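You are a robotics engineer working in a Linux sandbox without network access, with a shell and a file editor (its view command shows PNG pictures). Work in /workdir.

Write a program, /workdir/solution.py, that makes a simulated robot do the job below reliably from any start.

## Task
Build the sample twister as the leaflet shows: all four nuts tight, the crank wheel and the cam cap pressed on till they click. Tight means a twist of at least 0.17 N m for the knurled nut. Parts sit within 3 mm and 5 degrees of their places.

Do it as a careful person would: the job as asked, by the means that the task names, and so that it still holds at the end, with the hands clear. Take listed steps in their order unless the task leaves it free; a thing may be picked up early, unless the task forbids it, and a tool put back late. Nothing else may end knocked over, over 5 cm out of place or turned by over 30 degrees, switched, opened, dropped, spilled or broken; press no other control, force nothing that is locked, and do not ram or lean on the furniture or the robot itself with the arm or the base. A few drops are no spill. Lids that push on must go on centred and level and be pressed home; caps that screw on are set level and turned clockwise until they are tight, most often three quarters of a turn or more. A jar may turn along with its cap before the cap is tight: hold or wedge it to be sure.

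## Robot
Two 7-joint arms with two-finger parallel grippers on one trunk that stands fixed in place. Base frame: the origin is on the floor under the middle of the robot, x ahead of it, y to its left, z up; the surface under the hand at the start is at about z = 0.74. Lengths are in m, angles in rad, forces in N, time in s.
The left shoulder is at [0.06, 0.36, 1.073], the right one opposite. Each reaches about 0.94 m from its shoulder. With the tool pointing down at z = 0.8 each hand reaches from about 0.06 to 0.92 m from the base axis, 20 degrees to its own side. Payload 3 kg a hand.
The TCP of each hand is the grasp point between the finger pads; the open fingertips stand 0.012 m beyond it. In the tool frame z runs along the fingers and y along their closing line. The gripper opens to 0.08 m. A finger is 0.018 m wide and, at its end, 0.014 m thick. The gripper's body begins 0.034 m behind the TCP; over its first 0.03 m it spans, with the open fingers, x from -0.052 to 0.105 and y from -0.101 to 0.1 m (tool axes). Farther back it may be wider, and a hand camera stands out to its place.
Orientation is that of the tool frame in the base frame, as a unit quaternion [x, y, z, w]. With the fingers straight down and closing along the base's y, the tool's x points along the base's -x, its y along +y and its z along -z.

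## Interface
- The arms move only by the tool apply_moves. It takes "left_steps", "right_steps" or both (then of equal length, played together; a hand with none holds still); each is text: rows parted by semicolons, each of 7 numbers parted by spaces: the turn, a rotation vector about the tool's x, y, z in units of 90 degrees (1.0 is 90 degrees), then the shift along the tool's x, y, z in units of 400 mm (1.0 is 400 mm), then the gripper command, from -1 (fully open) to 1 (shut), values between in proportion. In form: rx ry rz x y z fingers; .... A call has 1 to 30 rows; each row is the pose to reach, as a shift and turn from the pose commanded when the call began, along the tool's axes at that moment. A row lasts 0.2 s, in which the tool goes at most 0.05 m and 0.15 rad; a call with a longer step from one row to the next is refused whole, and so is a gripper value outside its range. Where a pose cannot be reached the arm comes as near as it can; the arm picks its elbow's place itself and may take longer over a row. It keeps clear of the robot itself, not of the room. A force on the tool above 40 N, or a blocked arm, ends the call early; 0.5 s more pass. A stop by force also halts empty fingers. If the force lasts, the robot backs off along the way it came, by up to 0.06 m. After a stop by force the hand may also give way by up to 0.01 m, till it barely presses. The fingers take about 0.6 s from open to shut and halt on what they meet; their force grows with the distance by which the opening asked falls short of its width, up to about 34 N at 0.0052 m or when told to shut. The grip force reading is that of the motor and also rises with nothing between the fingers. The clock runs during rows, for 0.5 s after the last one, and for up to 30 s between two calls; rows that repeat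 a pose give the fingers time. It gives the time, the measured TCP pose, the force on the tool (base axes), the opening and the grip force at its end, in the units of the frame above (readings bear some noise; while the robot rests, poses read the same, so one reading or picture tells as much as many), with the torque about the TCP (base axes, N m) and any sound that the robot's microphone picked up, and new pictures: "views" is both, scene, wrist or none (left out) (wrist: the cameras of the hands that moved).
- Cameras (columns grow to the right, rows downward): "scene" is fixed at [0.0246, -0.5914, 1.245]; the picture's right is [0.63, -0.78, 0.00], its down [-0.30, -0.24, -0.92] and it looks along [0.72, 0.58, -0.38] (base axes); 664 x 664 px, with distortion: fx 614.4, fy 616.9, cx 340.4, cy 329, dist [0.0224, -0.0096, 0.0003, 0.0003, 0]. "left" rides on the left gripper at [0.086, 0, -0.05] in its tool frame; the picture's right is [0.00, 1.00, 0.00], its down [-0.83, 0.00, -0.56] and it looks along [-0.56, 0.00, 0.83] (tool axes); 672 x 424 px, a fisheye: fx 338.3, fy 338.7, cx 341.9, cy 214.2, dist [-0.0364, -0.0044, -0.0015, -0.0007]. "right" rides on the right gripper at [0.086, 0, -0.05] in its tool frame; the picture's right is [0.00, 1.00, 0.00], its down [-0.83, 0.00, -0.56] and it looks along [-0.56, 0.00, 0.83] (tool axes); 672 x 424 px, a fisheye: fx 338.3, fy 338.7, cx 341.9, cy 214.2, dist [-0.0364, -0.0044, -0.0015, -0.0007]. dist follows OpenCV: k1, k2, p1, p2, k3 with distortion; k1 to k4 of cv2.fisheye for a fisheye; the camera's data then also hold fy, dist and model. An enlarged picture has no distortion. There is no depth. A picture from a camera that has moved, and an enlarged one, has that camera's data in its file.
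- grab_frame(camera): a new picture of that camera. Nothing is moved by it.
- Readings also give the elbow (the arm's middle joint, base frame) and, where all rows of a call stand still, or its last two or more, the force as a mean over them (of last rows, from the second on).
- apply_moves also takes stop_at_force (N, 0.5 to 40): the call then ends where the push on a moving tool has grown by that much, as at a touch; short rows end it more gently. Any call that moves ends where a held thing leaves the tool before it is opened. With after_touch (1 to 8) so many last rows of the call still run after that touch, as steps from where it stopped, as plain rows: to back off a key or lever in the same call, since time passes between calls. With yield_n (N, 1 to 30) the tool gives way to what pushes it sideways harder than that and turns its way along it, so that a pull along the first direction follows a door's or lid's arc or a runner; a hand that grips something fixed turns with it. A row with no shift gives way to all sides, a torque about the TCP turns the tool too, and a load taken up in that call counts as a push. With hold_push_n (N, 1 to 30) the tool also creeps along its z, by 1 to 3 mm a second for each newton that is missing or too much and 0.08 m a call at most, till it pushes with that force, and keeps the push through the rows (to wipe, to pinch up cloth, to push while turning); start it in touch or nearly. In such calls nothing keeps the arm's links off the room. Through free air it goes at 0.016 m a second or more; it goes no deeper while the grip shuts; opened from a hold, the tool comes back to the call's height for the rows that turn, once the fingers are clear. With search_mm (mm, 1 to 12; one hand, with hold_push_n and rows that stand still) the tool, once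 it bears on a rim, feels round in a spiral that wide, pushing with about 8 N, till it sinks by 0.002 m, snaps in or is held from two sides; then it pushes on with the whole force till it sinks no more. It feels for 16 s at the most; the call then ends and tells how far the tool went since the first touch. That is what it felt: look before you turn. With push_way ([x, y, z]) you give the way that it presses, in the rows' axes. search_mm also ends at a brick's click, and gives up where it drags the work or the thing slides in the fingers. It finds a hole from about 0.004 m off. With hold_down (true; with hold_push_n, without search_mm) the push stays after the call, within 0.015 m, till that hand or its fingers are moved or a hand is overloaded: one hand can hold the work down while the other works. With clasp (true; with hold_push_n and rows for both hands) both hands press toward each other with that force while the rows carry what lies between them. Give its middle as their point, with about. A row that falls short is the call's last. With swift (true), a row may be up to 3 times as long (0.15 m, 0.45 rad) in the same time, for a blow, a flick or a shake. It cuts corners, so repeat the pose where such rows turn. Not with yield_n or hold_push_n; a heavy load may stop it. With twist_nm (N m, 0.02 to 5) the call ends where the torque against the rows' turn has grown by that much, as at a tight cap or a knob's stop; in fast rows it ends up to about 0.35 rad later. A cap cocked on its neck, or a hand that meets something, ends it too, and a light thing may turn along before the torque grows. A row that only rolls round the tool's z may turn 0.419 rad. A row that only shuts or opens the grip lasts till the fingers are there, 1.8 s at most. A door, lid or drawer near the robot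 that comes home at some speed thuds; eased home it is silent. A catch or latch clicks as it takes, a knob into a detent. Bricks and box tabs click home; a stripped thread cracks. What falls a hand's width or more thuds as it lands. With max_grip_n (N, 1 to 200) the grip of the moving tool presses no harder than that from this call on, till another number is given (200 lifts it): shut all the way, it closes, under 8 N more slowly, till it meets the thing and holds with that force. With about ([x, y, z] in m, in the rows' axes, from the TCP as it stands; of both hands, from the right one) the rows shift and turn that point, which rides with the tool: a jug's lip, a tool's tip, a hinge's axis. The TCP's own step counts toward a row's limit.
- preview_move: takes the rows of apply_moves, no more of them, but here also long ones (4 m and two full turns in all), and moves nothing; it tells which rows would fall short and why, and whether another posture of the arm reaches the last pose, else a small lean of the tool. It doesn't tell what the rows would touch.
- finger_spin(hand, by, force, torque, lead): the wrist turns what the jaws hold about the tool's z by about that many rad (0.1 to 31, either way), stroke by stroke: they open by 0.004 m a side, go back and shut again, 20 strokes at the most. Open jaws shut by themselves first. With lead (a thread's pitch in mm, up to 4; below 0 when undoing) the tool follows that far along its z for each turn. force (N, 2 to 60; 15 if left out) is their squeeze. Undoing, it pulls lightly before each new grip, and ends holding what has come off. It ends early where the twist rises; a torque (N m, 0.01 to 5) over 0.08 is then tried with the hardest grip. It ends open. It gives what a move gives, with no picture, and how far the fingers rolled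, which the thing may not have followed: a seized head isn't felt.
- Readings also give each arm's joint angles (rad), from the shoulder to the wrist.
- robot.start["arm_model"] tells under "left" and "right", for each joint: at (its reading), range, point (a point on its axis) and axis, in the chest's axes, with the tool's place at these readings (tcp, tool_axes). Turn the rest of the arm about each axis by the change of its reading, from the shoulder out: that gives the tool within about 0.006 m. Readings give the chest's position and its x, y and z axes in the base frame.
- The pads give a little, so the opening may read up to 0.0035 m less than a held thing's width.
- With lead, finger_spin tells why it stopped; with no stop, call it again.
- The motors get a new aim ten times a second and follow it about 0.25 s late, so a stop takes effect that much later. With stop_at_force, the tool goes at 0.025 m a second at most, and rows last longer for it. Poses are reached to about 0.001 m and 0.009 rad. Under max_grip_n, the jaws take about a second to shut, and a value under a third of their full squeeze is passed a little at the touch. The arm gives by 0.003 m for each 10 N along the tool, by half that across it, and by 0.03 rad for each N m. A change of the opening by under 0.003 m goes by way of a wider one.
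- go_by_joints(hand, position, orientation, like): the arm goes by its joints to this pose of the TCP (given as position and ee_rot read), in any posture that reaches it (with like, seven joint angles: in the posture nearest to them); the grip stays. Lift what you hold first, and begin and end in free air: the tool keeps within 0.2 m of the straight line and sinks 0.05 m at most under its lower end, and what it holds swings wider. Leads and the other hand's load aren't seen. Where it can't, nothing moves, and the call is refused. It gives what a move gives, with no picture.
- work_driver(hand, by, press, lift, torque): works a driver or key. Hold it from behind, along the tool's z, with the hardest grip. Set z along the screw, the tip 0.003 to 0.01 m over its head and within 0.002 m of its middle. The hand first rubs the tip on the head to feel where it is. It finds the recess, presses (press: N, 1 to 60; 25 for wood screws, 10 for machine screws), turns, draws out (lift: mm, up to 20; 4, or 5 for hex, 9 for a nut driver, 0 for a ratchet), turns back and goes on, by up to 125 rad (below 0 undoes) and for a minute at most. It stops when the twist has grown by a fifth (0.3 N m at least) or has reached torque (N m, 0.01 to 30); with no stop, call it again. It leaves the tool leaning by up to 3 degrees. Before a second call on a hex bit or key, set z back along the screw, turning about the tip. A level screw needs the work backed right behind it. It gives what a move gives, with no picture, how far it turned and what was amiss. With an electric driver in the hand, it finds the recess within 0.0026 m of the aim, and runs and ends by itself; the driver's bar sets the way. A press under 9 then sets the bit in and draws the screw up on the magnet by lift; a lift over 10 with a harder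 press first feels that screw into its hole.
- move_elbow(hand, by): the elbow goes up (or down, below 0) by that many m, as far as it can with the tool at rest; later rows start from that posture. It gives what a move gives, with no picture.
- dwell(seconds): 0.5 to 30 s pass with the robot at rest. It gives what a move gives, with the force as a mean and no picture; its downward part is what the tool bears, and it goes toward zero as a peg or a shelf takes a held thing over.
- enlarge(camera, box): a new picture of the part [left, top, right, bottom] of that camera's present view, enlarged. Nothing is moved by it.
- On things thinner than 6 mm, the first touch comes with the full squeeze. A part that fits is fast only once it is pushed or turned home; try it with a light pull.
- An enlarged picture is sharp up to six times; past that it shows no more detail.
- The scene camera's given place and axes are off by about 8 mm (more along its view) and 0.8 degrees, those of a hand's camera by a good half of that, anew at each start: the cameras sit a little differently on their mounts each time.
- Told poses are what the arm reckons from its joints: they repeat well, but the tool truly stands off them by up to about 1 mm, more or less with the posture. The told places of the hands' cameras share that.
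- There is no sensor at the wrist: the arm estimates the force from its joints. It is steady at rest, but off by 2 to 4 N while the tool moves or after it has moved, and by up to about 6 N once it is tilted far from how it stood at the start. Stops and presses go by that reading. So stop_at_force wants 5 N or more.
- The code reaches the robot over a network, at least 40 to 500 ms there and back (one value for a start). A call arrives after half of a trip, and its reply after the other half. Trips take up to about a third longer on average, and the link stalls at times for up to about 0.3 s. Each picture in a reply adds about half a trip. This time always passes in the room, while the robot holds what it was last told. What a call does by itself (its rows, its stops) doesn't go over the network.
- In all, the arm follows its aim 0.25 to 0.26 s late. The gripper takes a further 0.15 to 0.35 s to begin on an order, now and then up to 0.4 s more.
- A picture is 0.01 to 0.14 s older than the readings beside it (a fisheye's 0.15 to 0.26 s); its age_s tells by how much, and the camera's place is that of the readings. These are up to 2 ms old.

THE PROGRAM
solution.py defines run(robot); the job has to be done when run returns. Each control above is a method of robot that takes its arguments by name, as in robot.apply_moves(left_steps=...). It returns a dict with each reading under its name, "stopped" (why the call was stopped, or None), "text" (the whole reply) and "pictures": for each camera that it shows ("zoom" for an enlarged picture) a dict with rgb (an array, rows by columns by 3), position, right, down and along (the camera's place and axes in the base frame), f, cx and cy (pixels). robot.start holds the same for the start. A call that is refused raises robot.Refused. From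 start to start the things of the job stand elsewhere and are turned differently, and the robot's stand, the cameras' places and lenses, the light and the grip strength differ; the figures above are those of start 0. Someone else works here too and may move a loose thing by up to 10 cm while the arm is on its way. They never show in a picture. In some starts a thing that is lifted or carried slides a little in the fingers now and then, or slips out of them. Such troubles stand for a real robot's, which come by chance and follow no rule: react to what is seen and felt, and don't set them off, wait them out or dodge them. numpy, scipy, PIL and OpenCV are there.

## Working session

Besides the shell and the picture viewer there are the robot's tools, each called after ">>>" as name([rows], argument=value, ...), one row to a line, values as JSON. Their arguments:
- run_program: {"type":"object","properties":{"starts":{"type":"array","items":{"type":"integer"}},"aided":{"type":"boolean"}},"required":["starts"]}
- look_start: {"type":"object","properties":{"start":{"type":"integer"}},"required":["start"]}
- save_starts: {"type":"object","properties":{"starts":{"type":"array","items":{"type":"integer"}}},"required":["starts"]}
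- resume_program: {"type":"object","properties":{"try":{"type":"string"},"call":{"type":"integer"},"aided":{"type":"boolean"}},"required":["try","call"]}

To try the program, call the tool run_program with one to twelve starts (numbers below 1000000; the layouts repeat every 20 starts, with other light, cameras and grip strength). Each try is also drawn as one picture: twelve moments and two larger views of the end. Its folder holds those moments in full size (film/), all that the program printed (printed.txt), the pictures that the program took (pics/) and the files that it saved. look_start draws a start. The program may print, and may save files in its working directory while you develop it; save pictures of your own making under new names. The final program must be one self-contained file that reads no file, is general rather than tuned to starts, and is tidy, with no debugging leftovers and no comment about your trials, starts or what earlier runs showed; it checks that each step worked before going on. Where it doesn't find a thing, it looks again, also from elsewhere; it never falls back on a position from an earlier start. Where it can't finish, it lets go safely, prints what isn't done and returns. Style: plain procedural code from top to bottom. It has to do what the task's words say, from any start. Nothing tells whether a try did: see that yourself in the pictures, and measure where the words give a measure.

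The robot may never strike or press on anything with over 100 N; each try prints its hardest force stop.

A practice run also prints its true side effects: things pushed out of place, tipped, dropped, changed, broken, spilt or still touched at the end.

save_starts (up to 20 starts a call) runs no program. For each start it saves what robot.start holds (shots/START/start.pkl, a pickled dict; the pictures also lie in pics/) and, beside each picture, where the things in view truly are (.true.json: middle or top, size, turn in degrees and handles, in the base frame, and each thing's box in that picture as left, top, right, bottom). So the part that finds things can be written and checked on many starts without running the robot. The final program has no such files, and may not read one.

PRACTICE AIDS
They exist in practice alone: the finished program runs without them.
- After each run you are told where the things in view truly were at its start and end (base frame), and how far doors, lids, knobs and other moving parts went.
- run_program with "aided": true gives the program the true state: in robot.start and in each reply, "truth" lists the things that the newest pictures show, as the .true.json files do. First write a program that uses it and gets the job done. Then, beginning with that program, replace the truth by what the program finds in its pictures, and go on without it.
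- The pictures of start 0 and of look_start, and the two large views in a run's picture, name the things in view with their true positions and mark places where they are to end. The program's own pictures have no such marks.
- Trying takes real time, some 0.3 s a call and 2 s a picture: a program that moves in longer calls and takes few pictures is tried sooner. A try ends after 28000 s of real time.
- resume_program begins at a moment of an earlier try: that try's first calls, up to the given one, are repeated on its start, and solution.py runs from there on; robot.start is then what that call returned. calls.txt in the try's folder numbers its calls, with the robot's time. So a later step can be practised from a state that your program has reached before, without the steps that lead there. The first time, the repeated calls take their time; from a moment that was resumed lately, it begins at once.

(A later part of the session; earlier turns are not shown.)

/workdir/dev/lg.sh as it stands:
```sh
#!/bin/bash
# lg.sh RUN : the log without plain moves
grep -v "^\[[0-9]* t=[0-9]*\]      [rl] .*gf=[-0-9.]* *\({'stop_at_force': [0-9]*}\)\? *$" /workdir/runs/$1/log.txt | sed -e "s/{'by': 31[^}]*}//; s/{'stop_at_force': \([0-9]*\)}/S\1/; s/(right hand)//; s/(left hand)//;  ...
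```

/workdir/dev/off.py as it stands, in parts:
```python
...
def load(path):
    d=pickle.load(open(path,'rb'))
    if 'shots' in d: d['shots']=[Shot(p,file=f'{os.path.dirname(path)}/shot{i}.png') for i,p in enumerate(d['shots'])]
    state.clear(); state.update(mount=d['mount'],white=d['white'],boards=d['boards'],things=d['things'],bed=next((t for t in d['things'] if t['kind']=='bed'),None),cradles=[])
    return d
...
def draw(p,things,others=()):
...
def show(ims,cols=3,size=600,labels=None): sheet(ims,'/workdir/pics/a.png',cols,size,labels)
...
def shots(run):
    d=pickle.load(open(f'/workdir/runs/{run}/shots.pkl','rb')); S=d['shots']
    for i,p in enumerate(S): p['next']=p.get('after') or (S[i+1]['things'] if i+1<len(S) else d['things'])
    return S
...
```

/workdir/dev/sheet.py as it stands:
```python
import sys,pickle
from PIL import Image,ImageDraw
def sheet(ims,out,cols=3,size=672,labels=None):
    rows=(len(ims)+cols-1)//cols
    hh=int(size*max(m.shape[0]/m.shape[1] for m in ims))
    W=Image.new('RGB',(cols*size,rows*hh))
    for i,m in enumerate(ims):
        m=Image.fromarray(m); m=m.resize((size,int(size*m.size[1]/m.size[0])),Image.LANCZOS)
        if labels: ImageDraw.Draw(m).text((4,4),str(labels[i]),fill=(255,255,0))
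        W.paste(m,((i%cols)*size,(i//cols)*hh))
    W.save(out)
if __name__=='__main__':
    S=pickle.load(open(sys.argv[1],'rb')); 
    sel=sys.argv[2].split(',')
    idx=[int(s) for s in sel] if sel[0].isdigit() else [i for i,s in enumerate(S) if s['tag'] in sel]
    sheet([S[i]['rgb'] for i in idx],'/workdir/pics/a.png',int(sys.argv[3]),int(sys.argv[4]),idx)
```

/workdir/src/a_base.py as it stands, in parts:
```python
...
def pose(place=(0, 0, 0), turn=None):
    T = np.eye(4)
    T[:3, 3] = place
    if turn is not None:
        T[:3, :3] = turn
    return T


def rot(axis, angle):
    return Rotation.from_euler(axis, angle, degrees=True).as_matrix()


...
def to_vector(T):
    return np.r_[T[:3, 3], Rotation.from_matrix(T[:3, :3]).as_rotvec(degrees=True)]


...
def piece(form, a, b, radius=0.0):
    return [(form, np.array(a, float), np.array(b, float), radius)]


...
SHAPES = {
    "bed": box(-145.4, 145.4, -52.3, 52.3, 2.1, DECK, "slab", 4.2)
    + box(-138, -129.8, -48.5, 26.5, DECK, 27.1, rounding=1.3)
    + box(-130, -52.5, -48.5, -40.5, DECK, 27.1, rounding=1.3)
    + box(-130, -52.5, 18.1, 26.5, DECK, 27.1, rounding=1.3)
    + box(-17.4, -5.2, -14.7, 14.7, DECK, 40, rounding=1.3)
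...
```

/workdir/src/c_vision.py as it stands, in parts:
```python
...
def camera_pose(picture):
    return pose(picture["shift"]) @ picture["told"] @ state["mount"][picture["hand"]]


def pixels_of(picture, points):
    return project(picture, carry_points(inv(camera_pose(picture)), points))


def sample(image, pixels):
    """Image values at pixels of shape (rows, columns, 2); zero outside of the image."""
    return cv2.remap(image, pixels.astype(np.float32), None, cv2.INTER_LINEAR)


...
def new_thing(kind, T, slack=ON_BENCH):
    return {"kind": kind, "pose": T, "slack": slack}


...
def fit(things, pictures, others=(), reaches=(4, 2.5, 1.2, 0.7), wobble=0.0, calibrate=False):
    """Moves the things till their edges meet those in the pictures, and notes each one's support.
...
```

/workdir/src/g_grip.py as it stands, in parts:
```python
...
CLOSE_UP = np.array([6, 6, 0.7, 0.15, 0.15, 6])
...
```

```bash
cd /workdir; python3 - <<'E'
exec(open('/workdir/dev/off.py').read())
ims=[]
for k in (2,7):
    d=load(f'runs/019_start{k}/shots.pkl'); S=d['shots']
    b=[t for t in d['things'] if t['kind']=='block' and not t.get('fitted')]
    for i in (-5,-2): ims.append(draw(S[i],b,d['things']))
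show(ims,4,480)
E
for k in 10 12; do echo "== $k"; dev/lg.sh 019_start$k 150 | grep "=====\|DROP\|LOST\|TRUTH.* t[1-9]\|inspect\| turn \|STUCK\|limit\|left the\|preview.*short\|refused" | sed -n '/=====/,$p' | sed 's/np.float32//; s/array//'| head -75; done
```

```text
== 10
[52 t=119] ===== block
[60 t=136] DROP block [650.57 -49.85 896.06]
[62 t=139] LOST block
[74 t=159] inspect [657.58 -56.8 786.34] ('block(658.2,-53.7,756.3,101.0|0.93)', (0.92), ([0., 0., 1.]))
[76 t=159] turn right 20 pick [ -0.31 -0.06 -0.95 692.34 -47.13 792.09] place [ 0.27 0.15 -0.95 755.02 -107.31 775.9 ] [0. 0. 1.]
[92 t=198] inspect [785. -90. 762.] ('block(786.3,-90.0,740.0,-60.5|0.91)', (0.9), ([-0., -0., 1.]))
[110 t=232] ===== block
[118 t=244] DROP block [ 687.49 -194.91 886.32]
[120 t=247] LOST block
[132 t=268] inspect [ 686.61 -195.87 771.07] ('block(683.8,-194.7,749.3,91.7|0.96)', (0.96), ([0. , 0.01, 1. ]))
[134 t=268] turn right 20 pick [ -0.31 -0.01 -0.95 684.72 -194.78 774.97] place [ 0.27 0.15 -0.95 784.46 -90.31 765.9 ] [0. 0. 1.]
[150 t=303] inspect [785. -90. 762.] ('block(785.0,-89.4,740.2,-60.3|0.92)', (0.91), ([-0., -0., 1.]))
[168 t=337] ===== shaft
[176 t=352] TRUTH shaft(639, -49, 846) y13 t90
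[184 t=363] TRUTH shaft(638, -49, 800) y-4 t90
[185 t=363] ===== cover
[193 t=378] DROP cover [721.9 -99.77 883.94]
[195 t=380] LOST cover
[196 t=384] TRUTH cover(756, -103, 750) y32 t90
[207 t=401] inspect [ 756.07 -104.6 759.43] ('cover(746.9,-109.1,749.9,32.0|0.90)', (0.9), ([-1. , 0. , 0.01]))
[209 t=401] preview right 8 [ 644. -465. 806.] [ 0.95 -0. -0.31] 180 right hand would fall short: row 7, 8 (row 7: joint 2, 5 at its end (1 is at the 
[210 t=401] turn right 22 pick [ -0.16 0.26 -0.95 768.77 -123.57 755.69] place [ 0.82 0.48 -0.31 645.06 -467.85 805.85] [ 0. -1. 0.]
[222 t=429] TRUTH cover(651, -464, 782) y-150 t90
[227 t=439] inspect [ 650. -465. 782.] ('cover(655.6,-474.3,782.2,-150.4|0.79)', (0.79), ([-0., 1., 0.]))
[229 t=439] turn right 20 pick [ 0.43 -0.75 -0.5 646.34 -457.97 783.08] place [ 0.35 0.2 -0.91 709.84 -210.09 772.12] [0. 0. 1.]
[245 t=474] inspect [ 710. -210. 760.] ('cover(709.2,-210.1,749.0,119.7|0.88)', (0.88), ([ 0.01, -0. , 1. ]))
[262 t=503] ===== cover
[270 t=516] DROP cover [ 768.18 -200.87 882.04]
[272 t=519] LOST cover
[284 t=539] inspect [ 757.27 -202.82 765.58] ('cover(757.1,-200.9,748.9,-88.9|0.95)', (0.95), ([-0.01, 0. , 1. ]))
[301 t=567] ===== nut
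[318 t=592] ===== nut
[326 t=606] DROP nut [ 698.92 -164.47 880. ]
[328 t=609] LOST nut
[329 t=612] TRUTH nut(688, -132, 748) y131 t180
[340 t=629] inspect [ 690.6 -133.83 752.75] ('nut(687.7,-131.5,755.6,-24.0|0.93)', (0.93), ([ 0., -0., -1.]))
[342 t=629] turn right 24.4 pick [ -0.2 0.05 -0.98 694.54 -133.1 755.25] place [ 0.05 0.09 -0.99 736.93 -215.31 766.03] [ 0. 0. -1.]
[353 t=659] TRUTH nut(740, -210, 757) y26 t180
[358 t=666] inspect [ 740. -210. 756.43] ('nut(740.3,-209.6,764.6,44.8|0.95)', (0.95), ([ 0.01, -0.01, -1. ]))
[359 t=666] preview right 4 [ 744. -211. 765.] [-0.4 0.09 -0.91] 168 right hand would fall short: row 3, 4 (row 3: joint 7 at its end (1 is at the sho
[360 t=666] preview right 4 [ 744. -211. 765.] [-0.4 0.09 -0.91] 168 right hand would fall short: row 3, 4 (row 3: joint 7 at its end (1 is at the sho
[362 t=666] turn right 24.4 pick [ 0.41 0.02 -0.91 736.29 -209.84 764.74] place [ 0.64 0.37 -0.67 734.45 -213.2 769.4 ] [ 0.71 -0.71 0. ]
[375 t=703] TRUTH nut(736, -212, 761) y-60 t90
[380 t=710] inspect [ 740. -210. 761.35] ('nut(729.2,-215.6,761.0,98.4|0.82)', (0.82), ([-0.37, 0.93, 0. ]))
[382 t=710] turn right 24.4 pick [ -0.3 -0.29 -0.91 739.51 -208.42 770.31] place [ 0.74 -0. -0.67 732.9 -210. 765.94] [0. 0. 1.]
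[398 t=746] inspect [ 740. -210. 756.42] ('nut(737.5,-209.7,749.7,-19.8|0.97)', (0.97), ([-0., 0., 1.]))
[406 t=763] TRUTH nut(610, -21, 859) y-26 t2
[414 t=773] TRUTH shaft(638, -49, 800) y176 t90; nut(610, -22, 836) y-27 t0
[415 t=773] ===== nut
[432 t=798] ===== nut
[440 t=812] DROP nut [605.35 -86.24 880. ]
[442 t=815] LOST nut
[443 t=818] TRUTH nut(608, -84, 839) y-77 t34
[454 t=834] inspect [607.79 -83.24 840.01] None
[466 t=855] inspect [609.83 -82.48 839.14] None
[478 t=877] inspect [608.92 -83.08 839.77] None
[484 t=889] inspect [611.05 -45.63 797.89] ('nut(620.8,-45.3,783.2,-179.7|0.17)', (-0.55), ([-0.15, -0.55, 0.82]))
[552 t=1023] l [632.1 559.5 947. ] yaw=-65.3 F=[-0.9, -0.6, -1.7] w=29.8 gf=0.0 row 2 : passed its limit at 41 N (the readings are from aft
[570 t=1054] inspect [607.58 -83.63 840.19] None
[583 t=1082] inspect [609.52 -82.6 839.04] None
[596 t=1111] inspect [608.73 -83.2 839.77] None
[602 t=1123] inspect [611.15 -45.66 797.19] ('nut(625.7,-34.0,800.5,-168.2|0.26)', (-0.55), ([-0.45, -0.88, -0.15]))
[670 t=1254] l [634. 560.1 947.2] yaw=-64.7 F=[-1.2, 0.6, -2.4] w=29.8 gf=0.1 row 2 : passed its limit at 40 N (the readings are from aft
[675 t=1262] STUCK a nut is not to be found
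== 12
[52 t=115] ===== block
[60 t=130] DROP block [ 709.92 -169.71 880.67]
[62 t=133] LOST block
[63 t=136] TRUTH block(697, -170, 771) y-89 t0; shaft(622, -250, 764) y-179 t90
[74 t=152] inspect [ 699.34 -170.68 770.26] ('block(697.9,-170.1,749.2,90.5|0.98)', (0.98), ([0., 0., 1.]))
[92 t=182] ===== block
[100 t=193] DROP block [ 689.04 -185.81 885.92]
[102 t=196] LOST block
[114 t=215] inspect [ 700.76 -187.79 773.28] ('block(697.6,-186.0,749.1,92.0|0.96)', (0.95), ([0., 0., 1.]))
[116 t=215] turn right 20 pick [ -0.11 -0. -0.99 697.84 -186.07 775.02] place [ 0.09 0.05 -0.99 709.82 -195.1 774.99] [0. 0. 1.]
[132 t=249] inspect [ 710. -195. 771.] ('block(710.3,-194.0,748.9,119.7|0.97)', (0.96), ([-0., -0., 1.]))
[140 t=264] TRUTH block(638, -94, 886) y87 t1
[150 t=280] ===== shaft
[158 t=295] TRUTH shaft(640, -54, 845) y-12 t90
[166 t=305] TRUTH shaft(641, -55, 800) y-4 t90
[167 t=305] ===== cover
[175 t=318] DROP cover [682.96 -61.33 885.38]
[177 t=320] LOST cover
[178 t=324] TRUTH cover(701, -61, 763) y-81 t17
[189 t=340] inspect [698.95 -61.73 768.46] ('cover(698.3,-60.9,752.1,-80.6|0.85)', (0.82), ([-0.01, -0.29, 0.96]))
[191 t=340] turn right 20 pick [ -0.18 -0.02 -0.98 703.49 -60.17 770.38] place [ 0.09 -0.05 -0.99 709.82 -194.9 767.99] [0. 0. 1.]
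[207 t=372] inspect [ 710. -195. 760.] ('cover(710.1,-194.9,748.7,-120.2|0.93)', (0.93), ([-0., 0., 1.]))
[224 t=397] ===== cover
[232 t=408] DROP cover [638.9 -93.78 886.96]
[234 t=411] LOST cover
[235 t=414] TRUTH cover(664, -60, 797) y86 t124
[246 t=430] inspect [664.88 -60.61 778.56] ('cover(674.0,-59.9,803.3,85.5|0.91)', (0.89), ([-0. , -0.83, -0.55]))
[248 t=430] turn right 20 pick [ 0.06 -0.01 -1. 650.43 -58.05 835.78] place [ 0.25 -0.43 -0.87 750.33 -186.92 831.16] [ 0. -1. 0.]
[259 t=460] TRUTH cover(754, -197, 791) y-150 t90
[264 t=467] inspect [ 755. -195. 791.] ('cover(749.8,-187.0,791.0,29.8|0.94)', (0.94), ([ 0., 1., -0.]))
[265 t=467] preview right 4 [ 756. -198. 814.] [-0.33 0.58 -0.74] 120 right hand would fall short: row 3, 4 (row 3: the arm is stretched; short by 0.0
[266 t=467] preview right 4 [ 756. -198. 814.] [-0.33 0.58 -0.74] 120 right hand would fall short: row 3, 4 (row 3: the arm is stretched; short by 0.0
[267 t=467] preview right 4 [ 756. -198. 815.] [-0.29 0.51 -0.81] 120 right hand would fall short: row 3, 4 (row 3: the arm is stretched; short by 0.0
[268 t=467] preview right 4 [ 756. -198. 815.] [-0.29 0.51 -0.81] 120 right hand would fall short: row 3, 4 (row 3: the arm is stretched; short by 0.0
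[269 t=467] preview right 4 [ 759. -203. 814.] [-0.33 0.58 -0.74] 120 right hand would fall short: row 3, 4 (row 3: the arm is stretched; short by 0.0
[270 t=467] preview right 4 [ 759. -203. 814.] [-0.33 0.58 -0.74] 120 right hand would fall short: row 3, 4 (row 3: the arm is stretched; short by 0.0
[271 t=467] preview right 4 [ 756. -198. 826.] [-0.37 0.65 -0.67] 120 right hand would fall short: row 3, 4 (row 3: the arm is stretched; short by 0.0
[272 t=467] preview right 4 [ 756. -198. 826.] [-0.37 0.65 -0.67] 120 right hand would fall short: row 3, 4 (row 3: the arm is stretched; short by 0.0
[273 t=467] preview right 4 [ 760. -204. 796.] [-0.25 0.44 -0.87] 120 right hand would fall short: row 3, 4 (row 3: joint 7 at its end (1 is at the sh
[274 t=467] preview right 4 [ 760. -204. 796.] [-0.25 0.44 -0.87] 120 right hand would fall short: row 3, 4 (row 3: joint 7 at its end (1 is at the sh
[276 t=467] turn right 20 pick [ -0.37 0.65 -0.67 758.94 -203.05 792.33] place [ 0.43 0.25 -0.87 755.21 -194.88 776.09] [0. 0. 1.]
[292 t=499] inspect [ 755. -195. 760.] ('cover(753.0,-195.8,748.8,119.9|0.95)', (0.94), ([ 0.01, -0. , 1. ]))
[299 t=512] LOST cover
[300 t=513] r [ 753.5 -195.9 793.1] yaw=29.9 F=[-1.4, -3.2, -0.4] w=0.0 gf=15.7 row 1 : the held thing left the tool; the commanded pose i
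[312 t=532] inspect [ 753.31 -197.5 767.1 ] ('cover(753.2,-195.8,749.0,119.8|0.94)', (0.94), ([ 0.01, -0. , 1. ]))
[329 t=558] ===== nut
[332 t=563] LOST nut
[344 t=582] inspect [ 666.4 -361.45 758.9 ] ('nut(665.7,-361.6,749.7,-69.8|0.98)', (0.98), ([-0., 0., 1.]))
[352 t=596] DROP nut [ 670.85 -130.18 880. ]
[354 t=599] LOST nut
[355 t=602] TRUTH nut(748, -137, 752) y-43 t90
[366 t=618] inspect [ 748.69 -137.08 754.38] ('nut(743.9,-142.5,751.3,119.8|0.87)', (0.87), ([-0.3 , 0.95, 0.01]))
[370 t=618] turn right 24.4 pick [ -0.18 -0.25 -0.95 756.37 -128.54 759.95] place [ 0.81 -0. -0.59 795.95 -195. 771.55] [0. 0. 1.]
[374 t=631] LOST nut
[387 t=656] inspect [ 748.96 -137.17 754.41] ('nut(743.8,-142.7,751.7,116.8|0.80)', (0.8), ([-0.35, 0.94, 0. ]))
[388 t=656] preview right 4 [ 756. -128. 760.] [-0.14 -0.29 -0.95] -133 right hand would fall short: row 3, 4 (row 3: joint 7 at its end (1 is at the 
[389 t=656] preview right 4 [ 756. -128. 760.] [-0.14 -0.29 -0.95] -133 right hand would fall short: row 3, 4 (row 3: joint 7 at its end (1 is at the 
[390 t=656] preview right 4 [ 751. -134. 762.] [-0.14 -0.29 -0.95] -133 right hand would fall short: row 3, 4 (row 3: joint 2, 7 at its end (1 is at t
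[394 t=656] turn right 24.4 pick [ -0.14 -0.29 -0.95 750.86 -133.64 761.6 ] place [ -0. -0.31 -0.95 740. -190.83 770.86] [-0.26 0.97 0. ]
[405 t=681] TRUTH nut(739, -194, 761) y0 t90
[410 t=688] inspect [ 740. -195. 761.35] ('nut(740.3,-201.5,760.6,153.6|0.88)', (0.88), ([-0.45, 0.89, 0.02]))
[414 t=688] turn right 24.4 pick [ -0.06 -0.41 -0.91 740.73 -182.08 768.22] place [ 0.81 -0. -0.59 795.59 -195. 771.14] [0. 0. 1.]
[420 t=699] LOST nut
[433 t=718] inspect [ 739.99 -190.71 759.48] ('nut(739.4,-199.6,760.4,-53.8|0.90)', (0.9), ([ 0.81, -0.59, 0.02]))
[439 t=718] turn right 24.4 pick [ -0.11 0. -0.99 739.99 -191.2 766.93] place [ 0. 0. -1. 740. -193.93 767.35] [ 0.87 -0.5 0. ]
[455 t=748] inspect [ 740. -195. 761.35] ('nut(740.8,-203.2,760.5,157.4|0.90)', (0.89), ([-0.39, 0.92, 0.01]))
[461 t=748] turn right 24.4 pick [ 0.13 -0.31 -0.94 739.64 -184.43 769. ] place [ 0.81 -0. -0.59 795.95 -195. 771.55] [0. 0. 1.]
[479 t=790] inspect [ 800. -195. 756.42] ('nut(798.5,-195.2,749.7,-121.4|0.96)', (0.96), ([-0., -0., 1.]))
[496 t=814] ===== nut
[504 t=826] DROP nut [ 711.63 -179.06 880. ]
[506 t=829] LOST nut
[518 t=848] inspect [ 712.83 -178.47 759.31] ('nut(712.8,-178.4,749.5,16.2|0.96)', (0.96), ([ 0., -0., 1.]))
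[535 t=873] ===== nut
[543 t=884] DROP nut [ 783.75 -230.44 880. ]
[545 t=888] LOST nut
```

View /workdir/pics/a.png

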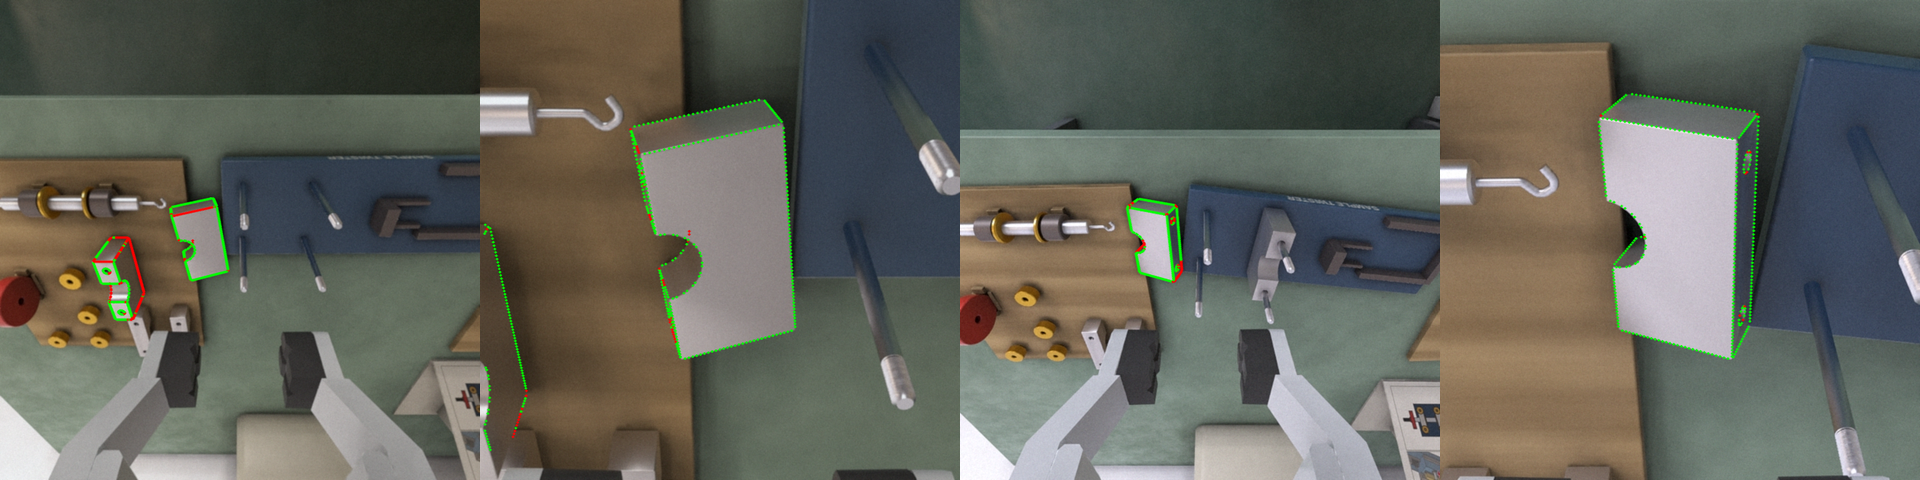

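```bash
cd /workdir; cat > dev/ev.sh <<'E'
#!/bin/bash
# ev.sh RUN [from-call] [to-call]: the events of a run
/workdir/dev/lg.sh $1 ${W:-150} | grep "=====\|DROP\|LOST\|TRUTH.* t[1-9]\|inspect\| turn \|nudge\|STUCK\|limit\|left the\|refused\|Error\|heard\|left -\?[3-9]\.\|left [1-9][0-9]" | sed 's/np.float32//; s/array//; s/ (the readings.*//; s/; the commanded.*//' | awk -v a=${2:-0} -v b=${3:-99999} '{n=substr($1,2)+0; if(n>=a&&n<=b)print}'
E
chmod +x dev/ev.sh; dev/ev.sh 019_start12 545 | head -60; sed -n '/^\[370 /,/^\[375 /p' runs/019_start12/log.txt | cut -c1-220 | tail -7;  sed -n '/^\[414 /,/^\[421 /p' runs/019_start12/log.txt | cut -c1-220 | tail -8; grep -h "preview" runs/019_start1[02]/log.txt | grep -v "every row" | cut -d' ' -f4- | cut -c1-250 | sed 's/ hand would fall short//; s/(1 is at the shoulder)//' | awk 'NR%4==1'
```

```text
[545 t=888] LOST nut
[546 t=890] TRUTH nut(802, -226, 761) y-76 t90
[557 t=906] inspect [ 805.58 -224.78 759.76] ('nut(795.4,-227.2,761.0,57.1|0.84)', (0.84), ([-0.72, 0.69, -0.01]))
[559 t=906] turn right 24.4 pick [ 0.01 -0.02 -1. 803.64 -225.32 763.27] place [ 0. 0. -1. 755. -193.93 763.35] [-0.71 0.71 0. ]
[570 t=929] TRUTH nut(754, -195, 761) y0 t90
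[575 t=936] inspect [ 755. -195. 761.35] ('nut(754.9,-202.4,760.9,-154.6|0.89)', (0.89), ([0.42, 0.91, 0.01]))
[577 t=936] turn right 24.4 pick [ 0.09 -0.41 -0.91 754.03 -182.85 768.32] place [ 0.7 0.4 -0.59 751.18 -197.2 771.14] [0. 0. 1.]
[595 t=979] inspect [ 755. -195. 756.42] ('nut(754.0,-194.1,749.3,-99.6|0.96)', (0.96), ([-0., 0., 1.]))
[612 t=1003] ===== nut
[620 t=1015] DROP nut [ 697.61 -193.08 880. ]
[621 t=1016] r [ 698.3 -193.2 881.3] yaw=29.9 F=[-0.5, -0.7, 2.2] w=31.6 gf=0.0 {'heard': 'thud'} 
[622 t=1018] LOST nut
[634 t=1036] inspect [ 698.92 -192.72 758.92] ('nut(698.7,-192.7,749.4,-33.9|0.98)', (0.98), ([0., 0., 1.]))
[651 t=1061] ===== wheel
[659 t=1076] TRUTH wheel(636, -111, 881) y171 t90
[666 t=1086] r [ 636.8 -129.6 804.7] yaw=86.6 F=[-0.2, -3.0, -0.9] w=57.1 gf=19.5 S12 {'heard': 'snap'} row 8 : chg
[668 t=1088] TRUTH wheel(635, -145, 800) y176 t90
[669 t=1088] ===== slide
[689 t=1118] ===== spring
[697 t=1132] DROP spring [711.95 64.24 880. ]
[699 t=1135] LOST spring
[711 t=1153] inspect [725.66 42.7 757.9 ] ('spring(726.4,42.6,758.5,102.6|0.54)', (0.53), ([-1. , -0.01, 0.01]))
[713 t=1153] turn left 19.2 pick [ -0.27 -0.13 -0.95 732.22 45.65 762.69] place [ 0.81 -0. -0.59 633.08 285. 769.6 ] [-0. -0.97 0.26]
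[724 t=1183] TRUTH spring(651, 286, 759) y-90 t90
[729 t=1190] inspect [635. 285. 758.6] ('spring(650.3,285.2,759.0,-0.3|0.63)', (0.54), ([-0. , -1. , -0.05]))
[737 t=1207] TRUTH spring(713, 62, 829) y177 t90
[739 t=1210] TRUTH spring(713, 69, 834) y174 t80
[750 t=1228] left 4.1 off aim [-2.35 0.04 -4.57 -0.53 0.03 -0.33]
[752 t=1232] TRUTH spring(714, 68, 839) y167 t38
[762 t=1251] TRUTH spring(648, 68, 775) y169 t38
[763 t=1251] LOST spring
[775 t=1270] inspect [644.26 66.3 774.76] ('spring(648.5,68.8,776.3,138.1|0.20)', (0.06), ([-0.8 , 0.25, -0.54]))
[781 t=1281] inspect [652.92 60.34 749.68] ('spring(651.3,68.3,772.6,-2.9|0.12)', (-0.13), ([-0.86, -0.49, -0.16]))
[787 t=1293] inspect [636.52 61.63 796.64] ('spring(647.4,67.8,777.3,-39.4|0.23)', (0.1), ([ 0.78, -0.32, -0.54]))
[799 t=1313] inspect [657.13 62.62 784.9 ] ('spring(647.1,68.8,777.8,-120.5|0.17)', (-0.01), ([-0.84, 0.3 , 0.46]))
[805 t=1323] inspect [641.79 69.45 755.08] ('spring(645.3,67.2,774.4,-52.3|0.32)', (-0.17), ([-0.86, -0.51, -0.02]))
[818 t=1351] inspect [645.44 65.56 773.6 ] ('spring(648.4,68.6,776.5,-39.3|0.22)', (0.1), ([ 0.83, -0.23, -0.51]))
[824 t=1362] inspect [652.31 54.63 749.89] ('spring(648.3,68.7,777.0,-175.1|0.16)', (0.04), ([-0.81, 0.48, -0.33]))
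[830 t=1374] inspect [639.55 72.06 798.63] ('spring(650.1,68.8,775.1,-31.5|0.18)', (-0.04), ([ 0.87, -0.21, -0.45]))
[844 t=1403] inspect [643.04 55.74 783.41] ('spring(650.1,68.9,774.9,-71.3|0.27)', (0.04), ([ 0.88, -0.01, -0.48]))
[851 t=1419] inspect [632.84 -74.95 764.79] ('spring(635.3,-75.6,773.9,60.8|0.00)', (-0.77), ([-0.99, -0.15, -0.07]))
[870 t=1452] inspect [629.51 171.28 759.3 ] None
[905 t=1520] l [633.3 559.3 948.1] yaw=-65.4 F=[-0.8, 0.0, 1.5] w=32.2 gf=0.1 row 2 : passed its limit at 40 N
[936 t=1572] inspect [643.74 65.73 774.36] ('spring(648.5,68.5,776.6,-34.6|0.18)', (0.04), ([ 0.85, -0.25, -0.47]))
[942 t=1582] inspect [653.13 58.68 749.2 ] ('spring(648.1,67.2,775.1,-43.0|0.18)', (0.06), ([-0.85, -0.52, 0.09]))
[955 t=1609] inspect [656.92 61.37 782.08] ('spring(645.7,68.4,775.7,134.5|0.24)', (0.01), ([-0.87, 0.34, -0.35]))
[961 t=1620] inspect [639.74 72.03 757.81] ('spring(647.0,66.9,775.5,-49.4|0.32)', (-0.11), ([-0.85, -0.53, 0.03]))
[973 t=1640] inspect [645.36 65.75 774.29] ('spring(648.5,68.1,776.4,76.6|0.19)', (0.05), ([-0.85, -0.11, -0.51]))
[979 t=1651] inspect [652.69 56.66 749.78] ('spring(649.1,69.0,776.8,23.8|0.17)', (-0.03), ([-0.9 , -0.42, -0.07]))
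[985 t=1663] inspect [639.13 67.04 797.56] ('spring(648.0,67.9,778.1,-140.6|0.23)', (0.09), ([-0.76, 0.64, 0.11]))
[999 t=1692] inspect [642.63 55.73 783.6 ] ('spring(648.1,68.5,776.8,175.5|0.16)', (0.03), ([-0.86, 0.38, -0.34]))
[1017 t=1723] inspect [631.59 171.33 757.31] None
[1046 t=1781] l [629.5 553. 954.7] yaw=-67.3 F=[-0.9, -1.9, 1.8] w=32.2 gf=0.0 row 11 : passed its limit at 40 N
[1070 t=1820] STUCK a spring is not to be found
[370 t=618] turn right 24.4 pick [  -0.18   -0.25   -0.95  756.37 -128.54  759.95] place [   0.81   -0.     -0.59  795.95 -195.    771.55] [0. 0. 1.]
[371 t=622]      r [ 733.4 -179.1  896.8] yaw=70.0 F=[-2.1, -0.5, 0.7] M=[0.18, -0.08, 0.09] w=40.9 gf=0.1   
[372 t=627]      r [ 756.9 -128.4  799.3] yaw=-133.1 F=[-2.6, -0.5, 0.6] M=[0.12, -0.62, -0.14] w=40.9 gf=0.1   
[373 t=628]      r [ 756.3 -128.6  789.9] yaw=-132.6 F=[-2.4, -3.7, -1.1] M=[0.37, -0.34, -0.02] w=40.9 gf=0.0   
[374 t=631]      r [ 756.1 -128.9  762.8] yaw=-132.7 F=[-0.8, -1.2, 1.1] M=[0.16, -0.44, 0.04] w=40.9 gf=0.1 {'stop_at_force': 8}  row 6 (right hand): changed by as much as was asked; the commanded pos
[374 t=631] LOST nut
[375 t=637]      r [729.9 -87.1 929.2] yaw=15.6 F=[-1.4, -1.8, -1.0] M=[0.32, -0.21, 0.13] w=40.9 gf=0.0   
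[415 t=691]      r [ 724.1 -153.   903.2] yaw=-70.0 F=[-0.7, -4.0, -0.8] M=[0.39, -0.08, 0.06] w=40.6 gf=0.1   
[416 t=694]      r [ 740.8 -182.7  807.8] yaw=-90.6 F=[-1.0, -1.7, 0.2] M=[0.27, -0.26, 0.0] w=40.6 gf=0.1   
[417 t=695]      r [ 741.1 -182.2  798.2] yaw=-90.6 F=[0.5, -2.0, -0.6] M=[0.2, 0.09, -0.16] w=40.6 gf=0.1   
[418 t=696]      r [ 740.8 -181.8  768.7] yaw=-90.6 F=[-0.2, -2.6, -1.2] M=[0.18, -0.29, -0.14] w=40.6 gf=0.1 {'stop_at_force': 8}  
[419 t=698]      r [ 740.7 -181.6  768.7] yaw=-90.6 F=[-0.4, -2.6, -1.7] M=[0.4, -0.21, -0.14] w=22.9 gf=20.4   
[420 t=699]      r [ 740.7 -181.5  788.2] yaw=-90.5 F=[-1.2, -3.3, -2.5] M=[0.22, -0.25, 0.0] w=4.9 gf=0.2   
[420 t=699] LOST nut
[421 t=700]      r [ 740.6 -181.4  788.1] yaw=-90.5 F=[-1.5, -2.7, -2.4] M=[0.2, -0.2, -0.02] w=15.1 gf=0.1   
right 8 [ 644. -465.  806.] [ 0.95 -0.   -0.31] 180 right: row 7, 8 (row 7: joint 2, 5 at its end ; short by 0.006 m and 0.052 rad; another posture of the arm reaches the last pose)
right 4 [ 756. -198.  814.] [-0.33  0.58 -0.74] 120 right: row 3, 4 (row 3: the arm is stretched; short by 0.021 m and 2.74 rad; another posture of the arm reaches the last pose)
right 4 [ 759. -203.  814.] [-0.33  0.58 -0.74] 120 right: row 3, 4 (row 3: the arm is stretched; short by 0.023 m and 2.758 rad; another posture of the arm reaches the last pose)
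right 4 [ 760. -204.  796.] [-0.25  0.44 -0.87] 120 right: row 3, 4 (row 3: joint 7 at its end ; short by 0.017 m and 2.025 rad; another posture of the arm reaches the last pose)
```

View /workdir/runs/019_start12/film.png

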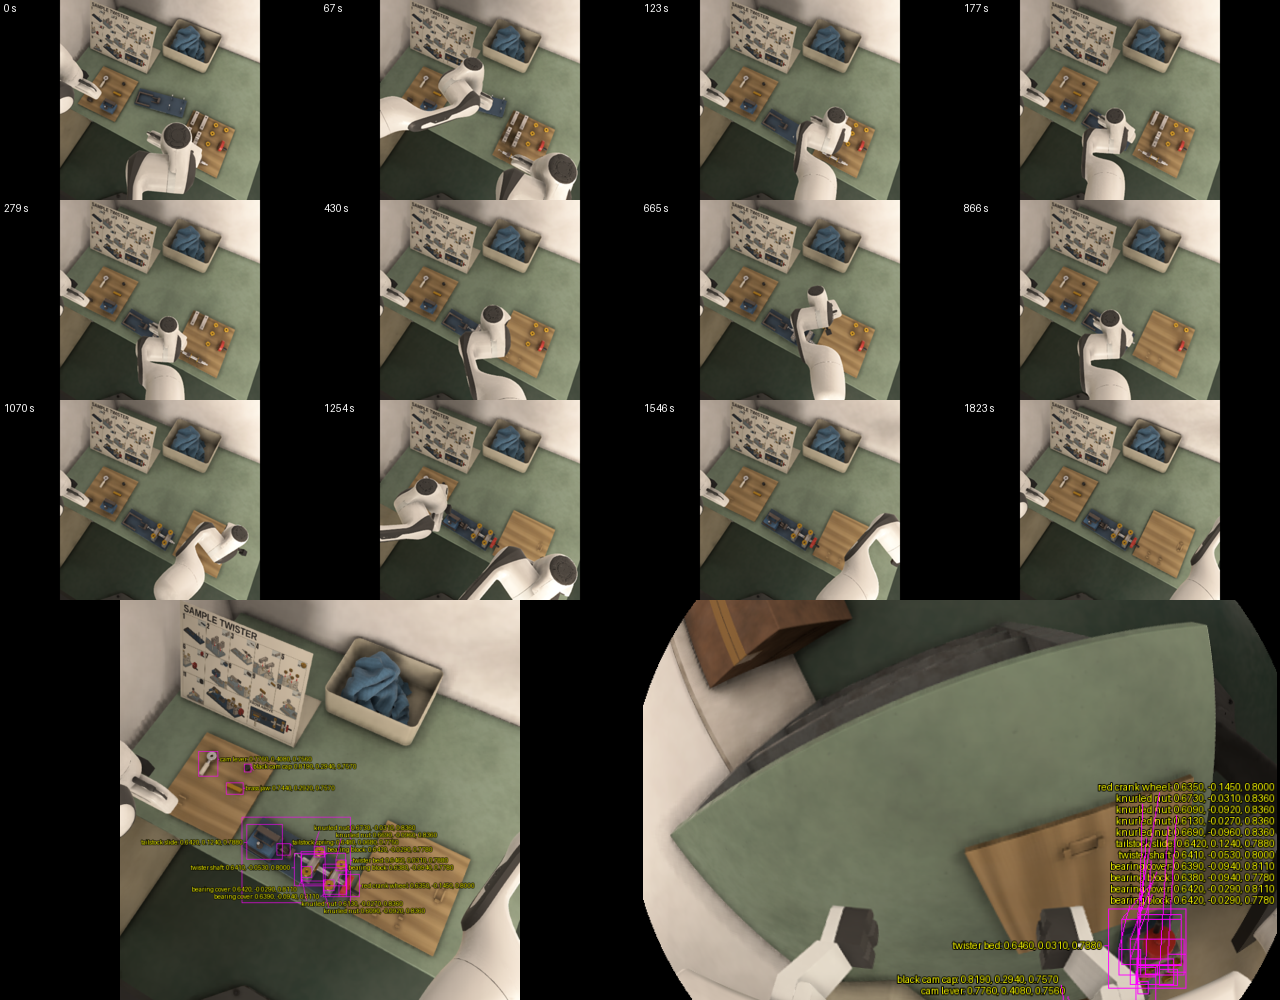

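```bash
cd /workdir; sed -n '/^\[729 /,/^\[776 /p' runs/019_start12/log.txt | grep "picture\|sight\|close\|left " | cut -c1-200 | tr -s ' '
```

```text
[729 t=1190] picture 166 left
[732 t=1197] picture 167 left
[732 t=1197] close spring(650.5,285.0,758.9,-0.5|0.62)
[738 t=1207] picture 168 left
[738 t=1207] sight spring(711.9,54.5,825.0,-104.5|0.45) bed(645.7,30.0,741.1,-93.4|0.86) slid [ -6.23 -0.22 4.05 0. -10.48 -0. ] base [ 0.19 0.32 0.91 -0.09 -0.09 0.45]
[740 t=1210] picture 169 left
[740 t=1210] sight spring(711.9,62.2,829.5,-94.3|0.48) bed(645.8,30.0,741.5,-93.3|0.84) slid [ 0.09 -0.16 -0.1 -0.01 -0.4 0.08] base [-0.04 0.16 0.42 0.17 -0.02 0.08]
[745 t=1217] l [648.1 70.6 822. ] yaw=-92.9 F=[-0.3, -0.7, 2.0] M=[-0.17, 0.03, 0.26] w=19.1 gf=19.8 {'stop_at_force': 8} row 9 (left hand): changed by as much as was asked; the commanded pose
[746 t=1218] l [648.5 71.7 820.9] yaw=-93.2 F=[-0.2, -0.7, 1.8] M=[-0.06, -0.11, 0.22] w=19.1 gf=20.2 {'stop_at_force': 12} row 5 (left hand): changed by as much as was asked; the commanded pos
[747 t=1220] l [648.8 71. 819.4] yaw=-93.2 F=[0.0, -0.6, 0.7] M=[-0.08, -0.02, 0.18] w=19.1 gf=20.0 {'stop_at_force': 12} row 6 (left hand): changed by as much as was asked; the commanded pose
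[748 t=1222] l [648.4 71.1 816.7] yaw=-93.1 F=[-0.1, -0.7, 1.7] M=[-0.1, 0.02, 0.25] w=19.1 gf=19.4 {'stop_at_force': 12} row 6 (left hand): changed by as much as was asked; the commanded pose
[749 t=1224] l [648.2 70. 815.5] yaw=-93.0 F=[-0.3, -1.4, 2.5] M=[-0.04, 0.04, 0.24] w=19.1 gf=19.5 {'stop_at_force': 12} row 5 (left hand): changed by as much as was asked; the commanded pose
[750 t=1228] left 4.1 off aim [-2.35 0.04 -4.57 -0.53 0.03 -0.33]
[753 t=1232] picture 170 left
[753 t=1232] sight spring(713.2,61.0,832.4,-94.1|0.28) bed(645.8,30.0,741.3,-93.4|0.80) slid [-0.56 0.08 -2.49 0. -0.46 0.01] base [ 0.07 -0. -0.18 0.08 0.04 -0.08]
[758 t=1241] l [647.5 68.8 803. ] yaw=-93.1 F=[-0.2, -1.0, 0.3] M=[-0.05, 0.02, 0.1] w=19.1 gf=19.9 {'stop_at_force': 8} row 18 (left hand): changed by as much as was asked; the commanded pos
[759 t=1244] left 0.4 off aim [-4.07 -0.69 -1.25 -0.37 -0.22 -0.12]
[763 t=1251] picture 171 left
[765 t=1254] picture 172 left
[767 t=1258] picture 173 left
[769 t=1261] picture 174 left
[771 t=1263] picture 175 left
[773 t=1267] picture 176 left
[775 t=1270] picture 177 left
```

```bash
cd /workdir; python3 - <<'E'
exec(open('/workdir/dev/off.py').read())
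d=load('runs/019_start12/shots.pkl'); S=d['shots']; ims=[]
for i in (165,167,168,169,170,171,175,176):
    p=S[i]; th=p.get('after') or S[i+1]['things']; sp=[t for t in th if t['kind']=='spring'][:1]
    c=pixels_of(p,sp[0]['pose'][:3,3]).astype(int); r=int(45*p['f']/norm(camera_pose(p)[:3,3]-sp[0]['pose'][:3,3]))
    im=draw(p,sp,[t for t in th if t['kind']!='spring']) if i<171 else p['rgb']
    ims.append(cv2.getRectSubPix(np.ascontiguousarray(im),(2*r,2*r),tuple(float(v) for v in c)))
show(ims,4,400)
E
```

```text
(no output)
```

View /workdir/pics/a.png

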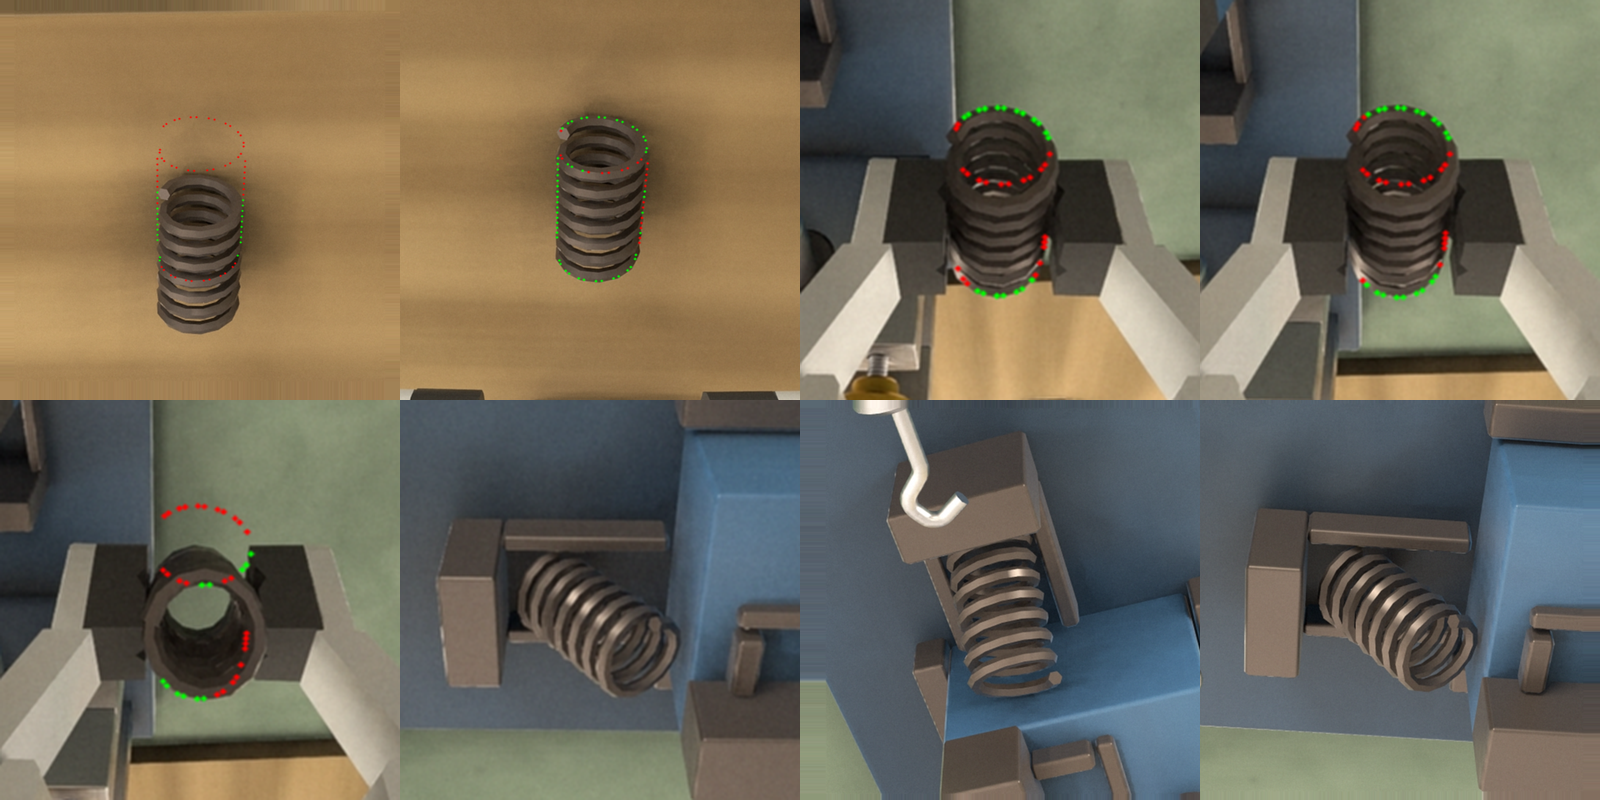

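```bash
cd /workdir; cat > dev/t6.py <<'E'
exec(open('/workdir/dev/off.py').read())
def coil_gap(kind,scale): return 0
def helix(d,n=12):
    t=np.linspace(-7*np.pi-d['e'],7*np.pi+d['e'],7*n+1)
    P=np.c_[d['p']*t/2/np.pi,-d['R']*np.sin(t),d['R']*np.cos(t)]
    return [p for a,b in zip(P,P[1:]) for p in piece('tube',a,b,d['r'])]
D=dict(p=4.54,R=8.3,r=1.4,e=0.0)
SHAPES['spring']=helix(D)
if __name__=='__main__':
    ims=[]
    for run in ('018_start8','019_start12'):
        d=load(f'runs/{run}/shots.pkl'); S=d['shots']
        sp=[t for t in S[12]['things'] if t['kind']=='spring'][0]
        idx=[i for i,p in enumerate(S[:20]) if 0]+[i for i,p in enumerate(S) if i>12 and p['hand']=='left' and norm(p['tool'][:2,3]-sp['pose'][:2,3])<10][:1]
        for i in idx:
            p=S[i]; best=max([ (fit([t],[p],reaches=(1.5,1,.7)),t)[1] for t in [new_thing('spring',sp['pose']@pose((x,0,0),rot('x',r)),CLOSE_UP) for x in (-2,0,2) for r in (0,90,180,270)]],key=lambda t:t['support'])
            print(run,i,to_vector(inv(sp['pose'])@best['pose']),best['support'])
            c=pixels_of(p,best['pose'][:3,3]); r=int(26*p['f']/norm(camera_pose(p)[:3,3]-best['pose'][:3,3]))
            for im in (p['rgb'],draw(p,[best])): ims.append(cv2.getRectSubPix(np.ascontiguousarray(im),(2*r,2*r),tuple(float(v) for v in c)))
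    show(ims,4,450)
E
python3 dev/t6.py
```

```text
018_start8 50 [-0.17  0.12  0.23 90.    0.55  0.53] 0.7479674796747967
019_start12 157 [ 0.47 -0.02  0.22 89.99 -1.58 -1.6 ] 0.7732793522267206
```

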